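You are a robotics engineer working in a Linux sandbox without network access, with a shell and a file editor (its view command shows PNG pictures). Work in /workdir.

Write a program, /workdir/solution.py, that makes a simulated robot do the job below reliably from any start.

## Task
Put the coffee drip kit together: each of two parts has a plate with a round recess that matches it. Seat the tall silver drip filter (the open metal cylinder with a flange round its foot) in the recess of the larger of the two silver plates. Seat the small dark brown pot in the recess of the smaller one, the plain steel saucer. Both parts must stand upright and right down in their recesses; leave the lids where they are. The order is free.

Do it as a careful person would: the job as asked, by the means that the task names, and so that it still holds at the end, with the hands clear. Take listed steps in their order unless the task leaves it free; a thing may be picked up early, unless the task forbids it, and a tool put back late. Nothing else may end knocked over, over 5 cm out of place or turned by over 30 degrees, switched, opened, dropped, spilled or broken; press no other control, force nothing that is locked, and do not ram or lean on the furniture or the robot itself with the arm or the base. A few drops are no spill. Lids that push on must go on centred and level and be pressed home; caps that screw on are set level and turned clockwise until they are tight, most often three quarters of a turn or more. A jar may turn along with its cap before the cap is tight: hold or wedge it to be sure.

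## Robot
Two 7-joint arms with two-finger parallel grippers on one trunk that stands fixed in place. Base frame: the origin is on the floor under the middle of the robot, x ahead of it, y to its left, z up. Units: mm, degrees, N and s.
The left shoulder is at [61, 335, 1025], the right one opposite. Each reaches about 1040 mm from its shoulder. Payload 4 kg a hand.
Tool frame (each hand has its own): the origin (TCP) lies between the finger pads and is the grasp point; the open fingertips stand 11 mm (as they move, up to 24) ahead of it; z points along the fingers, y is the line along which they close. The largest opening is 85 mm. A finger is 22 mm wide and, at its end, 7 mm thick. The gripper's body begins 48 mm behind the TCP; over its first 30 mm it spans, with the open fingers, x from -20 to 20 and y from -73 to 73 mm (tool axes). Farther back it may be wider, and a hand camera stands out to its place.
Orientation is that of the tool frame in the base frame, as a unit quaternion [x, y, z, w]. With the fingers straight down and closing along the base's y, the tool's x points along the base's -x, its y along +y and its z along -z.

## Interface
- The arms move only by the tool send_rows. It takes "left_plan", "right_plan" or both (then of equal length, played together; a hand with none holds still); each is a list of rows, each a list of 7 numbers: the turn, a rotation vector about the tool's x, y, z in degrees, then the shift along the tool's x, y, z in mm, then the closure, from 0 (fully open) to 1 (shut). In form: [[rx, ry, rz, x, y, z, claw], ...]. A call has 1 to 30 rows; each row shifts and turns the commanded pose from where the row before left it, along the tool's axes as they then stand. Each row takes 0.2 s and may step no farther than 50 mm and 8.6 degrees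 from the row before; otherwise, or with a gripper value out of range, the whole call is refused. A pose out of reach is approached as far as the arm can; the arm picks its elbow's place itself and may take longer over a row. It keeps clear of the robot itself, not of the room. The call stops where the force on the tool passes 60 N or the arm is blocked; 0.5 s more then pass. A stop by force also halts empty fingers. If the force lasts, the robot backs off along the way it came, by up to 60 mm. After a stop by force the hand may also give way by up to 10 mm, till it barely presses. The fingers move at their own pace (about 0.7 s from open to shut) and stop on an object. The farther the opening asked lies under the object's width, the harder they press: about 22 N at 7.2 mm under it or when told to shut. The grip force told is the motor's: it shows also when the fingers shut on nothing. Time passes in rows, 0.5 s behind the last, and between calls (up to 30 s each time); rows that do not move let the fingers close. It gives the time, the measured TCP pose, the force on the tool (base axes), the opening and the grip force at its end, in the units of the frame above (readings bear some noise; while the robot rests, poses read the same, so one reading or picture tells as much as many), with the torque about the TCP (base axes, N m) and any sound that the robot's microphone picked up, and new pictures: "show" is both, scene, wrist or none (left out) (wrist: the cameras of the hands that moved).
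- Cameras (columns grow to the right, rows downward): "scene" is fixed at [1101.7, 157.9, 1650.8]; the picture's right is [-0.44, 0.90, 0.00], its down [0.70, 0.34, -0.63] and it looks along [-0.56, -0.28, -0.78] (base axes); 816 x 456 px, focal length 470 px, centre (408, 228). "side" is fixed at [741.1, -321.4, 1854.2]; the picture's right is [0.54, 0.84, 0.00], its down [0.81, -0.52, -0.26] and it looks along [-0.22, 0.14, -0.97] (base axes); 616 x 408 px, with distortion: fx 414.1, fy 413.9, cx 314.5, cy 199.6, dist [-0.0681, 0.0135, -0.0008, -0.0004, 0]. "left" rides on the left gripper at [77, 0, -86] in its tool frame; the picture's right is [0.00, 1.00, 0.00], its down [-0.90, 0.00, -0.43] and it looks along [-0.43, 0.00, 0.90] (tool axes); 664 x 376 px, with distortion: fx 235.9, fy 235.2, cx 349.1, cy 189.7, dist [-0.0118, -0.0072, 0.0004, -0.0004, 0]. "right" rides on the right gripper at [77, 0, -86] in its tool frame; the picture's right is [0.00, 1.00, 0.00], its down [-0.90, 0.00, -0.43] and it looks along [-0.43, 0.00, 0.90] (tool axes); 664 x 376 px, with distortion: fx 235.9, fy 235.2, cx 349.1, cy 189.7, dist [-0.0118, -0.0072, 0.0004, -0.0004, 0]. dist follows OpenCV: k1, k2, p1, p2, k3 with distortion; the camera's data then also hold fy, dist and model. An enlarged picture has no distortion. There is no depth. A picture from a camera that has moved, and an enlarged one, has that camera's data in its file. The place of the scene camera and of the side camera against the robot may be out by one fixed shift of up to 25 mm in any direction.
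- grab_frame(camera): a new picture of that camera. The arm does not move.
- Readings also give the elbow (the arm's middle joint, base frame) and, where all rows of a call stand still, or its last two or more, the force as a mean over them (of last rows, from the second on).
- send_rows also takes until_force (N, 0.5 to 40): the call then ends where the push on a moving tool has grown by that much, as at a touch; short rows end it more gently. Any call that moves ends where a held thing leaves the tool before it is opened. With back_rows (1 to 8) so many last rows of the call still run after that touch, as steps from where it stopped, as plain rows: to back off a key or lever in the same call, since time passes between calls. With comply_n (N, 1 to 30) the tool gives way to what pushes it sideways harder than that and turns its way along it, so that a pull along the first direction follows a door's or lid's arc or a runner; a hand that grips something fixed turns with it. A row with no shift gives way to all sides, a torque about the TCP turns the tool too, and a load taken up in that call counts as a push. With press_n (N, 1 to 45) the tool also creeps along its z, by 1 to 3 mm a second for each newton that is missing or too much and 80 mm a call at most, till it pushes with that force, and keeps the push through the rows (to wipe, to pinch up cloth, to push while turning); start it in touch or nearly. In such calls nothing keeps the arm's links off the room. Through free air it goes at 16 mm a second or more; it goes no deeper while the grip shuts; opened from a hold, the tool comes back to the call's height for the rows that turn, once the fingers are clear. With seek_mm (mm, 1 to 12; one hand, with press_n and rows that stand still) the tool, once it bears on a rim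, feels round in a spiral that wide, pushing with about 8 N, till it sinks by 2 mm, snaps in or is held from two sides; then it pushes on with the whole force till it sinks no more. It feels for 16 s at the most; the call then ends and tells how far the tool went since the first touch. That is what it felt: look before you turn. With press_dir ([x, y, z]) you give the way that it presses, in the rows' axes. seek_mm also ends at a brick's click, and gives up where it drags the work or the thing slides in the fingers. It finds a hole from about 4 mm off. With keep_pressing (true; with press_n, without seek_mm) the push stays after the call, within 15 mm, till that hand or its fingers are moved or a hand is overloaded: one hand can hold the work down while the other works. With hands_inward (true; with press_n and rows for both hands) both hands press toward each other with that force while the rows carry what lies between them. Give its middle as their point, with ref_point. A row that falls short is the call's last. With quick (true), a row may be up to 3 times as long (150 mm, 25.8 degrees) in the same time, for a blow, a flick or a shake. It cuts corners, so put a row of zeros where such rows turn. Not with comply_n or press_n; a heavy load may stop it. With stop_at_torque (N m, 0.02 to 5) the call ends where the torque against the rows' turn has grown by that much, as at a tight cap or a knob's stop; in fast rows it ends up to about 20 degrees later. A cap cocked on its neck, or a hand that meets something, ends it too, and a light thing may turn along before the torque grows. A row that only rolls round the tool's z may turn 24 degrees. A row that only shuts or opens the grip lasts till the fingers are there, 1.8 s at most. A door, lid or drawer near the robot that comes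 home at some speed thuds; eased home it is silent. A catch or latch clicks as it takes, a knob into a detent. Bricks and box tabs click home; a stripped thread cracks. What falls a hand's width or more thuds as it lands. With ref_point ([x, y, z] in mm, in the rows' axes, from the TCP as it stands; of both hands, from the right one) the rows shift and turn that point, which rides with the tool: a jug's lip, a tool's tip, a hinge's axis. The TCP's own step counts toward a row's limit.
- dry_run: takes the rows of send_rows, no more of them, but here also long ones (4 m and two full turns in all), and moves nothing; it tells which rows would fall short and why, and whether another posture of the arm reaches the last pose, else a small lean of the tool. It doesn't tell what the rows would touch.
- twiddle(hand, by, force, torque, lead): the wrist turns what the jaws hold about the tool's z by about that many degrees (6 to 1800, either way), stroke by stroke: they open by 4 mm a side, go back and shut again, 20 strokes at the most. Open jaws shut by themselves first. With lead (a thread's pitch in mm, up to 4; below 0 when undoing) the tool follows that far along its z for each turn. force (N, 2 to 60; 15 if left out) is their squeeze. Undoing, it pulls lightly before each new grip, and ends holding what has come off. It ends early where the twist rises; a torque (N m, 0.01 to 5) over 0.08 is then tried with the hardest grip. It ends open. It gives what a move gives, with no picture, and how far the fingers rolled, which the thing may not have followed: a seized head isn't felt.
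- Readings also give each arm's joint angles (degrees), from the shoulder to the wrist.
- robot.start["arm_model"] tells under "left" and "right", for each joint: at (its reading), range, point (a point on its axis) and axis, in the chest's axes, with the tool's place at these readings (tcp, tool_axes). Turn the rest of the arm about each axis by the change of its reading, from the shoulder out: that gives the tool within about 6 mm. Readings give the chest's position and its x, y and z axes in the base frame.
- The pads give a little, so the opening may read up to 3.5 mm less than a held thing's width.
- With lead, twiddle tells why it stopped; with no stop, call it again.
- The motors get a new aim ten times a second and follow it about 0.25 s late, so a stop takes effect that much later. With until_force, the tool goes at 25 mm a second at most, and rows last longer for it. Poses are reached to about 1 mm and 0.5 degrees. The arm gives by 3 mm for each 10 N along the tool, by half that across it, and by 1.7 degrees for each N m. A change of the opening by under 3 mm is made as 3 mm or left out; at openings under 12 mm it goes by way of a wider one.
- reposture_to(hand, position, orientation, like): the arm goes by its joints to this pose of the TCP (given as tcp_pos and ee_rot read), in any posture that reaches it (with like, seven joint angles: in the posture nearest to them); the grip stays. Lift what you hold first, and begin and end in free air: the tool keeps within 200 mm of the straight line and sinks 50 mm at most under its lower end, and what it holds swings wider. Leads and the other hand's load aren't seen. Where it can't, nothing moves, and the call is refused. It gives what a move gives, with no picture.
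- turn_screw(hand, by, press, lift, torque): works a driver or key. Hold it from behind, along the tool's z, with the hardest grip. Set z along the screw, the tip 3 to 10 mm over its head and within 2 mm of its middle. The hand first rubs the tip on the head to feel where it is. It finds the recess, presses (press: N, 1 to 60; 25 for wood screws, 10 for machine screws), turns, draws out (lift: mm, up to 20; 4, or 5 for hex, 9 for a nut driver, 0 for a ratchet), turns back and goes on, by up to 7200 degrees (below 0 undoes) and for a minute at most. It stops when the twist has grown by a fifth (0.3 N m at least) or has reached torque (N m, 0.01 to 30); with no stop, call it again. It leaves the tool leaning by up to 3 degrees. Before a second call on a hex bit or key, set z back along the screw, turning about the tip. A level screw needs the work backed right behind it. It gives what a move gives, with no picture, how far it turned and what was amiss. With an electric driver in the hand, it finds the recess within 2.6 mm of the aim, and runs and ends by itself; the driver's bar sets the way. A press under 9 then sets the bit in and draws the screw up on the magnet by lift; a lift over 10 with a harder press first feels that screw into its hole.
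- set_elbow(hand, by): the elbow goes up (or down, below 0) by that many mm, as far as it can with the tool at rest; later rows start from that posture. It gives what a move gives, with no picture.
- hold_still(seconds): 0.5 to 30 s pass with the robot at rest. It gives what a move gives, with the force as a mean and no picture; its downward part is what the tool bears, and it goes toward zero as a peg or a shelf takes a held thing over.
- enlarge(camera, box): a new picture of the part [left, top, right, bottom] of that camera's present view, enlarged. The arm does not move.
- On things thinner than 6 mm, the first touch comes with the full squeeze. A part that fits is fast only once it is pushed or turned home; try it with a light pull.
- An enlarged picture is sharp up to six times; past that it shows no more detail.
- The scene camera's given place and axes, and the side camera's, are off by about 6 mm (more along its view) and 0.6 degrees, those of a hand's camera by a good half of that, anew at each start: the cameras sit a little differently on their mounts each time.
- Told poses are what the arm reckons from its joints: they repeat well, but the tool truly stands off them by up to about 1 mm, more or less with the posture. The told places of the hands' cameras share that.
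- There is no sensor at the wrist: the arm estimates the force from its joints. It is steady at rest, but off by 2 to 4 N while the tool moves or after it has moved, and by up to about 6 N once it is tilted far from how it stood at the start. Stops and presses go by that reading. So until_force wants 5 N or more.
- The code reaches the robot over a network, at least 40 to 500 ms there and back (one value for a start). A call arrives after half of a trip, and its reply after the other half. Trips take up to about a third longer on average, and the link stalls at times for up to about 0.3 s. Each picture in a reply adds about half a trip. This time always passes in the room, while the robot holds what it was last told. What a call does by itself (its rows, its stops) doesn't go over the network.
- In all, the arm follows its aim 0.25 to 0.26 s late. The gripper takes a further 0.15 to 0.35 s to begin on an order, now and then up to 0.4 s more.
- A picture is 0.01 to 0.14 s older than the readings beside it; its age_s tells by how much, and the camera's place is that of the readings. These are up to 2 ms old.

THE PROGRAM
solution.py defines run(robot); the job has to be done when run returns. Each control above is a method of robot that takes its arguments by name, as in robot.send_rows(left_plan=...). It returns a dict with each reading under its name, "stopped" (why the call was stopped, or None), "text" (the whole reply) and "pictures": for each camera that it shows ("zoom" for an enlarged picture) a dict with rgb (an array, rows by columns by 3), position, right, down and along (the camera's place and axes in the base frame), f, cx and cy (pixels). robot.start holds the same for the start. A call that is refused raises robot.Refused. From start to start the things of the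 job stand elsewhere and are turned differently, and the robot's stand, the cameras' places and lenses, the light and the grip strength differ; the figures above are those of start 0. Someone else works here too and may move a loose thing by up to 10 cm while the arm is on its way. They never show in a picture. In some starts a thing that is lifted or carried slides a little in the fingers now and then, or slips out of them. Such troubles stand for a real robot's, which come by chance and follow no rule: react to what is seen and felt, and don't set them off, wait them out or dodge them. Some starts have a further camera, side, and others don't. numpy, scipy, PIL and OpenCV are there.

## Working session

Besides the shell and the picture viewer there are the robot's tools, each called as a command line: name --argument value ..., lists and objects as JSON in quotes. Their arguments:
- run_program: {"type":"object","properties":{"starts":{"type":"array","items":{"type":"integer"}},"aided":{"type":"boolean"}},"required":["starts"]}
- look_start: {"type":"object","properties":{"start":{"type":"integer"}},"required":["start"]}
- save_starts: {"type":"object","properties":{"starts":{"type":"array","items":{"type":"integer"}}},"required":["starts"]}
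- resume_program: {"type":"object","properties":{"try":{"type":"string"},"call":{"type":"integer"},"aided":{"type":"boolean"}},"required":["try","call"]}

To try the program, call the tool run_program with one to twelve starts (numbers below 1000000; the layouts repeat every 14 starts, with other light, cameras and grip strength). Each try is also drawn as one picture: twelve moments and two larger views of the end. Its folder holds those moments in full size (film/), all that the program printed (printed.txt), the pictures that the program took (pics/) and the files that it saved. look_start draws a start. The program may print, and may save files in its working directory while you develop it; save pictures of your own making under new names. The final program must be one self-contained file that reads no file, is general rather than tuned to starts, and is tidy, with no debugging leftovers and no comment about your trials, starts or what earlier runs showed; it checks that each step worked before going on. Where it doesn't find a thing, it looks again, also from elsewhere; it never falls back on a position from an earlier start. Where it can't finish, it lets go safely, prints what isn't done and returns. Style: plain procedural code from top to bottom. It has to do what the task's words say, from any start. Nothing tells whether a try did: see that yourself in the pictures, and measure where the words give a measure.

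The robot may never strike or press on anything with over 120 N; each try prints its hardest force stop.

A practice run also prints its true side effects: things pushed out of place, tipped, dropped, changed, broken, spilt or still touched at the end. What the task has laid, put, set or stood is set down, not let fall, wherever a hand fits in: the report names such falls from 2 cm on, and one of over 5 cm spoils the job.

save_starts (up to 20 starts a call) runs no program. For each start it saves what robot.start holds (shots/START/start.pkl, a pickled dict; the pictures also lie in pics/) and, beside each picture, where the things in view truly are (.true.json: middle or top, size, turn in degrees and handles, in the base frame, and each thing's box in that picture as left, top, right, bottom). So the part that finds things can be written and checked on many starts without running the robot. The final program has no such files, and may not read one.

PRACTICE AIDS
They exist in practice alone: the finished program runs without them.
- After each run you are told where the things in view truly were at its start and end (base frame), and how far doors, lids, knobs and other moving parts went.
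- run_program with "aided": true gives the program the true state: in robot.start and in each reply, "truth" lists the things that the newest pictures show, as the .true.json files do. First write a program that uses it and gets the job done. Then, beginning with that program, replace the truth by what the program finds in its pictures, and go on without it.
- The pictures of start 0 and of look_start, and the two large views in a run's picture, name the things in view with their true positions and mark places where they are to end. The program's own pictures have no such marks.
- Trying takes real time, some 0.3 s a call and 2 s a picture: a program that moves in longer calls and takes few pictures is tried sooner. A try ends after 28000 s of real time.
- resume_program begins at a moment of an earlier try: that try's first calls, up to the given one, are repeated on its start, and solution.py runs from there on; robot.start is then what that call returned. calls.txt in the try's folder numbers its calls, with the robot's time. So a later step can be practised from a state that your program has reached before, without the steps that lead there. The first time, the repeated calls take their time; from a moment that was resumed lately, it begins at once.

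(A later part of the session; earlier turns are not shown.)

```bash
cd /workdir; cat runs/007_start0/printed.txt | cut -c1-260
```

```text
      cand pot [([772.0, 200.0], 0.64)]
      cand filter [([782.0, -282.0], 0.73)]
      cand saucer [([802.0, 76.0], 0.86), ([760.0, -86.0], 0.37)]
      cand plate [([774.0, -76.0], 0.85)]
   #1 t=9 repo left [561.2, 334.8, 1059.6] w 85.1 F [0.0, 0.3, -1.0] q [0, 13, 1, 93, -1, 54, 1]  
   #2 t=16 repo right [560.6, -335.3, 1059.9] w 85.1 F [-0.5, 1.7, 2.7] q [-2, 13, -1, 93, 0, 55, 1]  
   #3 t=18 send left [671.3, 218.8, 922.8] w 85.1 F [1.2, 0.5, 0.6] q [9, 35, -2, 84, 2, 41, -1]  
      shift [-7.  -0.6  6.3] match 0.92
      cand pot [([760.0, 194.0], 0.76)]
      fit #4 pot [761.8 194.4 811.1] lean 0.8 foot [761.2 194.9 760.1] seen 1.00 sup 0.93 ERR [0.3 1.2 0.1] true tilt 0
      fit #5 pot zoom [761.4 194.2 812.5] lean 0.6 foot [760.9 194.1 761.5] seen 1.00 sup 0.88 ERR [0.  0.7 1.5] true tilt 0
      handle 76 true 75.0
   #6 t=20 send left [703.4, 110.2, 922.9] w 85.1 F [1.0, 1.0, 0.3] q [17, 42, -3, 70, 4, 47, -2]  
      cand saucer [([796.0, 68.0], 0.83), ([776.0, -284.0], 0.34)]
      fit #7 saucer [796.   67.2 769.5] lean 0.0 foot  seen 1.00 sup 1.00 ERR [-0.  -0.8  1.5] true tilt None
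      fit #8 saucer zoom [796.3  67.2 767.1] lean 0.0 foot  seen 1.00 sup 1.00 ERR [ 0.3 -0.8 -0.9] true tilt None
SEATED? pot False off 131.8 lean 0.6 dz -1.5
PINCH pot left (array([750. , 159.6, 802.5]), 'tilt 18')
   #9 t=22 send left [749.7, 159.7, 857.1] w 36.5 F [-0.6, 1.3, -0.5] q [16, 52, 0, 64, 5, 47, -3]  
      fit #10 pot [762.  194.8 812. ] lean 0.7 foot [761.9 194.2 761. ] seen 0.81 sup 0.98 ERR [0.8 1.  1. ] true tilt 0
   #11 t=26 send left [750.6, 159.3, 802.7] w 36.5 F [1.3, 0.7, 0.3] q [16, 56, 1, 65, 5, 41, -4]  
   #12 t=28 send left [750.6, 159.8, 802.5] w 6.5 F [2.0, 0.9, -1.4] q [16, 56, 1, 65, 5, 41, -4]  
      fit #13 pot [763.1 197.4 809. ] lean 2.4 foot [761.7 199.1 758. ] seen 0.52 sup 0.97 ERR [ 0.3  3.7 -2. ] true tilt 0
   #14 t=29 send left [750.1, 159.3, 824.3] w 6.5 F [-0.3, 0.7, -0.9] q [16, 54, 0, 65, 5, 43, -4]  
PICK_UP pot True
      fit #15 pot [762.9 197.1 830.2] lean 2.7 foot [761.6 199.1 779.3] seen 0.52 sup 0.98 ERR [ 1.4  3.5 -2.7] true tilt 0
      fit #15 saucer fixz [796.5  67.3 767.1] lean 0.0 foot  seen 1.00 sup 0.90 ERR [ 0.5 -0.7 -0.9] true tilt None
   #16 t=31 send left [756.5, 124.8, 824.7] w 6.5 F [-0.4, -1.9, 0.2] q [17, 55, -1, 64, 5, 41, -3]  
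      fit #17 pot [769.7 160.4 833.1] lean 3.0 foot [771.6 158.6 782.2] seen 0.50 sup 1.00 ERR [1.3 0.8 1.2] true tilt 3
      fit #17 saucer fixz [796.4  67.4 767.1] lean 0.0 foot  seen 0.96 sup 0.93 ERR [ 0.4 -0.6 -0.9] true tilt None
   #18 t=33 send left [779.0, 33.8, 820.7] w 6.5 F [0.2, 2.2, -0.3] q [24, 65, -1, 41, 6, 56, -3]  
      fit #19 pot [796.3  67.3 830.8] lean 0.8 foot [796.   66.7 779.8] seen 0.51 sup 0.97 ERR [1.2 0.7 0.8] true tilt 0
      fit #19 saucer fixz [796.6  67.6 767.1] lean 0.0 foot  seen 0.32 sup 1.00 ERR [ 0.6 -0.4 -0.9] true tilt None
   #20 t=36 send left [780.0, 33.4, 806.6] w 6.5 F [0.8, 1.6, 2.5] q [24, 66, -1, 41, 6, 56, -3] stopped in row 8 (left hand): the force on the tool changed by as much as was asked; the commanded pose now li 
      fit #21 pot [797.9  68.5 814.4] lean 1.8 foot [796.6  69.4 763.4] seen 0.51 sup 1.00 ERR [ 1.3  2.6 -0.6] true tilt 0
      fit #21 saucer fixz [796.6  67.9 767.1] lean 0.0 foot  seen 0.31 sup 1.00 ERR [ 0.6 -0.1 -0.9] true tilt None
   #22 t=38 send left [779.4, 33.9, 806.6] w 36.1 F [-1.1, 0.1, 1.2] q [24, 66, -1, 41, 6, 56, -3]  
   #23 t=39 send left [778.4, 33.9, 905.2] w 36.1 F [-1.8, 1.6, 1.6] q [24, 62, -1, 32, 5, 69, -2]  
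LET_GO
   #24 t=41 send left [701.7, 103.7, 922.6] w 84.7 F [0.1, 1.1, 1.0] q [18, 42, -3, 70, 3, 47, -2]  
      cand pot [([796.0, 68.0], 0.76)]
      fit #25 pot [796.4  66.4 814.9] lean 2.2 foot [797.3  68.2 763.9] seen 1.00 sup 0.82 ERR [ 1.9  0.  -0.1] true tilt 0
      fit #26 pot zoom [796.   67.1 816.6] lean 0.4 foot [795.6  67.2 765.6] seen 1.00 sup 0.87 ERR [ 0.9 -0.1  1.6] true tilt 0
      handle 66 true 66.0
   #27 t=43 send left [699.8, 102.1, 922.4] w 84.7 F [-1.3, 0.3, 1.3] q [17, 43, -4, 70, 3, 48, -1]  
      cand saucer [([776.0, -284.0], 0.34)]
      fit #28 saucer [795.7  67.9 769.5] lean 0.0 foot  seen 0.56 sup 0.97 ERR [-0.3 -0.1  1.5] true tilt None
      fit #28 saucer fixz [795.7  68.  767.1] lean 0.0 foot  seen 0.54 sup 0.94 ERR [-0.3 -0.  -0.9] true tilt None
      fit #29 saucer zoom fixz [796.3  67.5 767.1] lean 0.0 foot  seen 0.55 sup 0.98 ERR [ 0.3 -0.5 -0.9] true tilt None
SEATED? pot True off 0.7 lean 0.4 dz 2.5
   #30 t=45 send left [586.5, 142.9, 1039.8] w 84.7 F [-0.3, 2.5, 0.6] q [16, 21, -5, 85, 2, 54, -1]  
   #31 t=47 repo left [560.6, 334.3, 1059.7] w 84.7 F [0.1, 1.1, -1.5] q [1, 12, 2, 93, -1, 54, 2]  
   #32 t=49 send right [679.8, -289.7, 922.7] w 85.1 F [-0.1, 1.8, 3.0] q [2, 35, -2, 85, 1, 40, 0]  
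      shift [-1.8  0.3 10.3] match 0.91
      cand filter [([776.0, -292.0], 0.68)]
      fit #33 filter [ 776.3 -293.1  847.5] lean 0.3 foot [ 776.4 -292.7  760.5] seen 1.00 sup 1.00 ERR [-0.6 -0.9  0.5] true tilt 0
      fit #34 filter zoom [ 775.6 -293.1  846.4] lean 1.8 foot [ 778.2 -292.5  759.4] seen 1.00 sup 0.97 ERR [-0.1 -0.8 -0.6] true tilt 0
   #35 t=51 send right [676.9, -110.3, 923.7] w 85.1 F [0.3, 1.5, 0.0] q [17, 40, -5, 76, 4, 45, -3]  
      cand plate [([768.0, -84.0], 0.84)]
      fit #36 plate [767.3 -84.8 768.8] lean 0.0 foot  seen 1.00 sup 1.00 ERR [-1.7 -0.8  0.8] true tilt None
      fit #37 plate zoom [767.3 -85.1 767.7] lean 0.0 foot  seen 1.00 sup 1.00 ERR [-1.7 -1.1 -0.3] true tilt None
SEATED? filter False off 207.7 lean 1.8 dz -4.2
PINCH filter right (array([ 767.1, -246. ,  830.4]), 'tilt 15')
   #38 t=54 send right [766.9, -245.7, 884.0] w 35.3 F [-0.5, 2.5, 1.6] q [7, 53, -1, 55, 3, 58, -1]  
      fit #39 filter [ 776.9 -292.8  847.9] lean 0.1 foot [ 777.  -292.7  760.9] seen 0.75 sup 0.93 ERR [-0.1 -0.8  0.9] true tilt 0
   #40 t=56 send right [767.3, -245.9, 830.9] w 35.3 F [-0.8, 1.4, 1.7] q [8, 55, 0, 60, 3, 49, -2]  
   #41 t=58 send right [767.3, -246.0, 831.0] w 6.1 F [-0.8, 1.1, 2.4] q [8, 55, 0, 60, 3, 50, -2]  
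      fit #42 filter [ 776.1 -293.1  848.7] lean 0.7 foot [ 776.9 -292.5  761.7] seen 0.53 sup 0.97 ERR [ 0.5 -0.8  1.7] true tilt 0
   #43 t=60 send right [767.5, -246.8, 847.8] w 6.1 F [-0.8, 2.8, 0.4] q [7, 54, -1, 59, 3, 52, -2]  
PICK_UP filter True
      fit #44 filter [ 775.9 -293.9  864.7] lean 1.0 foot [ 776.3 -292.5  777.7] seen 0.53 sup 0.92 ERR [ 0.1 -1.2  1.7] true tilt 1
      fit #44 plate fixz [768.4 -84.8 767.7] lean 0.0 foot  seen 1.00 sup 0.55 ERR [-0.6 -0.8 -0.3] true tilt None
      cand plate [([768.0, -84.0], 0.85), ([796.0, -424.0], 0.38)]
      fit #44 plate [768.3 -85.8 769.6] lean 0.0 foot  seen 1.00 sup 1.00 ERR [-0.7 -1.8  1.6] true tilt None
   #45 t=62 send right [759.7, -172.5, 847.7] w 6.1 F [-0.6, 1.8, 0.7] q [13, 56, -1, 56, 5, 54, -3]  
      fit #46 filter [ 772.9 -217.8  865.4] lean 0.1 foot [ 773.  -217.7  778.4] seen 0.53 sup 0.98 ERR [-0.  -0.8  1.4] true tilt 1
      fit #46 plate fixz [768.1 -85.3 769.6] lean 0.0 foot  seen 0.99 sup 1.00 ERR [-0.9 -1.3  1.6] true tilt None
   #47 t=65 send right [748.1, -42.6, 847.4] w 6.1 F [-0.7, 0.0, 0.0] q [23, 61, -2, 45, 6, 60, -3]  
      fit #48 filter [770.  -86.3 864.4] lean 0.9 foot [769.2 -87.4 777.4] seen 0.54 sup 0.98 ERR [ 0.6 -1.8  0.4] true tilt 1
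      fit #48 plate fixz [768.5 -84.6 769.6] lean 0.0 foot  seen 0.35 sup 1.00 ERR [-0.5 -0.6  1.6] true tilt None
   #49 t=67 send right [746.3, -42.7, 835.8] w 6.1 F [-0.9, 2.1, 0.5] q [23, 60, -2, 48, 6, 56, -3]  
      fit #50 filter [767.8 -86.4 851.6] lean 0.4 foot [768.2 -86.8 764.6] seen 0.54 sup 1.00 ERR [ 1.  -2.6  0.6] true tilt 0
      fit #50 plate fixz [768.3 -84.9 769.6] lean 0.0 foot  seen 0.34 sup 1.00 ERR [-0.7 -0.9  1.6] true tilt None
   #51 t=69 send right [746.4, -42.6, 835.0] w 36.1 F [-2.0, 1.5, 1.6] q [23, 60, -2, 48, 6, 56, -3]  
   #52 t=70 send right [746.6, -42.5, 904.8] w 36.1 F [-0.7, 2.7, 1.7] q [23, 57, -3, 42, 5, 66, -2]  
LET_GO
   #53 t=71 send right [747.0, -42.5, 905.3] w 36.1 F [0.6, 2.5, 2.5] q [23, 57, -3, 42, 5, 66, -2]  
   #54 t=73 send right [670.3, -120.0, 923.5] w 85.1 F [-0.2, 3.2, 1.2] q [16, 38, -4, 78, 4, 44, -2]  
      cand filter [([768.0, -86.0], 0.51)]
      fit #55 filter [766.9 -85.6 851.3] lean 0.3 foot [767.3 -85.4 764.3] seen 1.00 sup 0.97 ERR [ 0.1 -1.5  0.3] true tilt 0
      fit #56 filter zoom [766.3 -86.  850.4] lean 1.8 foot [769.  -85.4 763.4] seen 1.00 sup 0.91 ERR [ 0.7 -1.7 -0.6] true tilt 0
   #57 t=75 send right [671.8, -120.2, 922.1] w 85.1 F [-1.2, 2.9, 1.2] q [16, 38, -4, 79, 4, 43, -2]  
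      cand plate [([766.0, -86.0], 0.53), ([812.0, -442.0], 0.44)]
      fit #58 plate [767.5 -85.1 770.3] lean 0.0 foot  seen 0.38 sup 1.00 ERR [-1.5 -1.1  2.3] true tilt None
      fit #58 plate fixz [767.4 -85.1 769.6] lean 0.0 foot  seen 0.38 sup 1.00 ERR [-1.6 -1.1  1.6] true tilt None
      fit #59 plate zoom fixz [767.5 -85.2 769.6] lean 0.0 foot  seen 0.38 sup 1.00 ERR [-1.5 -1.2  1.6] true tilt None
SEATED? filter True off 1.5 lean 1.8 dz -2.2
   #60 t=77 send right [558.4, -160.5, 1040.3] w 85.1 F [-1.3, 1.1, 2.7] q [14, 17, -6, 91, 2, 52, -1]  
   #61 t=79 repo right [561.5, -334.2, 1060.1] w 85.1 F [-0.7, 3.9, 2.7] q [1, 13, 2, 93, -1, 55, 1]  
   #62 t=81 send left [700.1, 101.8, 923.2] w 84.7 F [0.8, 0.7, 0.4] q [17, 43, -5, 70, 5, 48, -3]  
      cand pot [([796.0, 68.0], 0.76)]
      fit #63 pot [796.6  67.  814.8] lean 0.1 foot [796.6  67.  763.8] seen 1.00 sup 0.85 ERR [ 1.7 -0.3 -0.2] true tilt 0
      fit #64 pot zoom [795.9  67.2 816.4] lean 0.9 foot [795.   67.3 765.4] seen 1.00 sup 0.95 ERR [ 0.6 -0.   1.4] true tilt 0
      handle 66 true 66.0
   #65 t=83 send left [698.7, 104.3, 922.8] w 84.7 F [0.0, 2.4, -0.4] q [16, 42, -5, 71, 4, 47, -2]  
      cand saucer []
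      fit #66 saucer [795.7  67.9 769.5] lean 0.0 foot  seen 0.56 sup 0.99 ERR [-0.3 -0.1  1.5] true tilt None
      fit #66 saucer fixz [795.7  68.  767.1] lean 0.0 foot  seen 0.55 sup 0.94 ERR [-0.3 -0.  -0.9] true tilt None
      fit #67 saucer zoom fixz [796.2  67.6 767.1] lean 0.0 foot  seen 0.55 sup 0.98 ERR [ 0.2 -0.4 -0.9] true tilt None
SEATED? pot True off 1.2 lean 0.9 dz 2.3
   #68 t=87 send left [585.4, 145.5, 1039.7] w 84.7 F [0.1, 1.1, 0.2] q [14, 21, -7, 86, 3, 53, -1]  
   #69 t=89 repo left [561.6, 333.8, 1060.4] w 84.7 F [-0.7, 0.7, -0.4] q [0, 13, 0, 93, 0, 54, 1]  
   #70 t=92 send right [670.2, -121.3, 924.5] w 85.1 F [-0.4, 2.8, 0.7] q [16, 38, -4, 79, 3, 43, -2]  
      cand filter [([768.0, -86.0], 0.49)]
      fit #71 filter [767.  -85.5 851.5] lean 0.3 foot [767.2 -85.1 764.5] seen 1.00 sup 0.96 ERR [ 0.1 -1.3  0.5] true tilt 0
      fit #72 filter zoom [766.4 -85.8 850.7] lean 1.6 foot [768.6 -85.  763.8] seen 1.00 sup 0.88 ERR [ 0.5 -1.4 -0.2] true tilt 0
   #73 t=93 send right [669.6, -119.9, 922.2] w 85.1 F [-1.1, 1.8, 1.8] q [16, 38, -4, 79, 3, 43, -2]  
      cand plate [([766.0, -84.0], 0.55), ([812.0, -442.0], 0.43)]
      fit #74 plate [767.3 -85.1 770.5] lean 0.0 foot  seen 0.38 sup 1.00 ERR [-1.7 -1.1  2.5] true tilt None
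      fit #74 plate fixz [767.2 -85.1 769.6] lean 0.0 foot  seen 0.38 sup 1.00 ERR [-1.8 -1.1  1.6] true tilt None
      fit #75 plate zoom fixz [767.3 -85.1 769.6] lean 0.0 foot  seen 0.38 sup 1.00 ERR [-1.7 -1.1  1.6] true tilt None
SEATED? filter True off 1.3 lean 1.6 dz -1.8
   #76 t=96 send right [558.1, -159.5, 1040.2] w 85.1 F [-1.2, 4.1, 1.8] q [14, 17, -6, 91, 2, 52, -1]  
   #77 t=99 repo right [561.3, -335.0, 1060.0] w 85.1 F [0.3, 4.2, 1.2] q [1, 13, 2, 93, -1, 54, 2]  
The pot is seated in the saucer.
The filter is seated in the plate.
```

View /workdir/runs/007_start0/film.png

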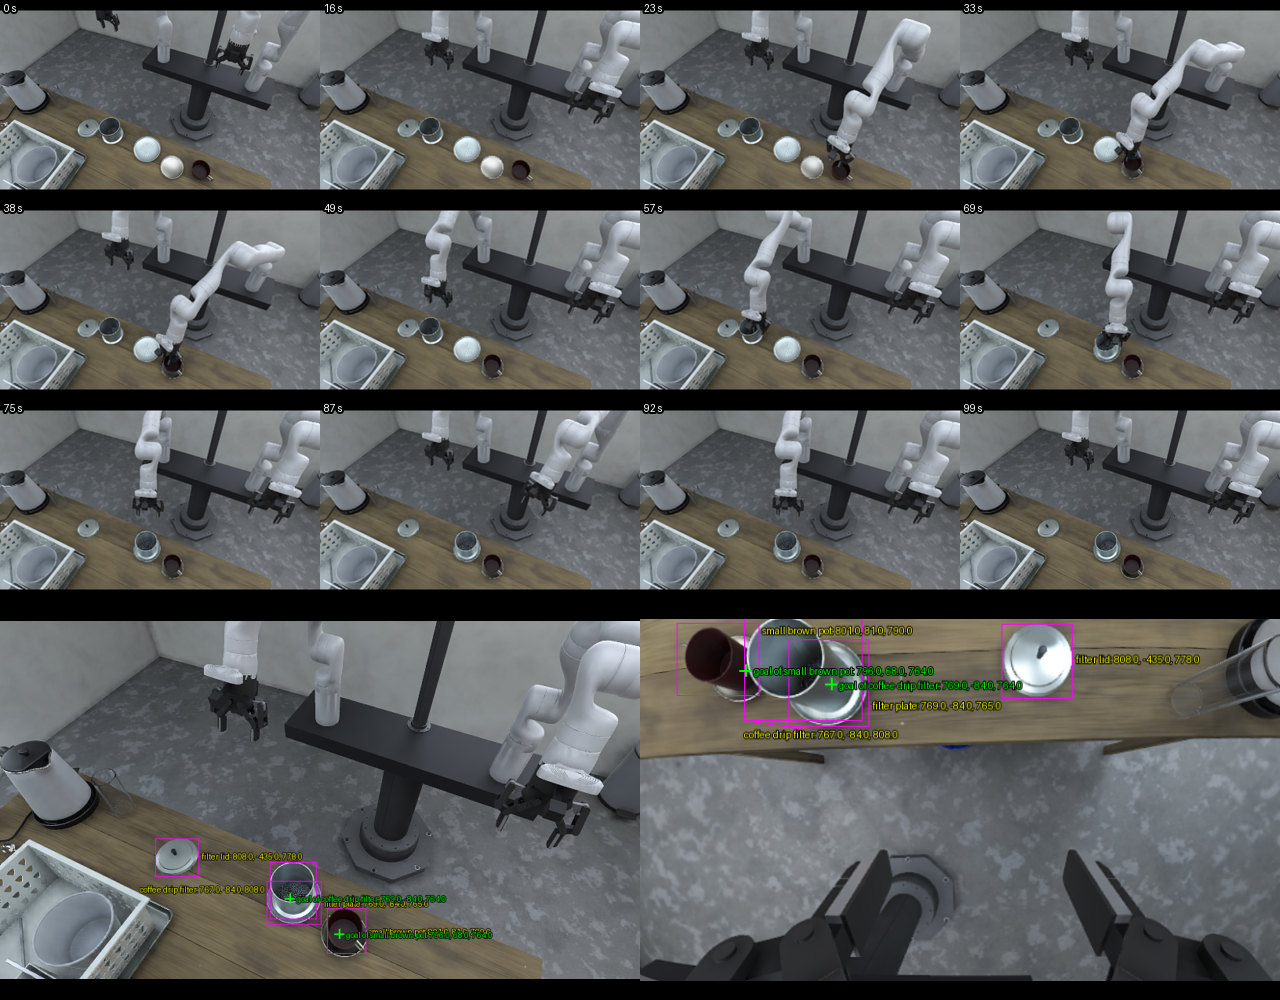

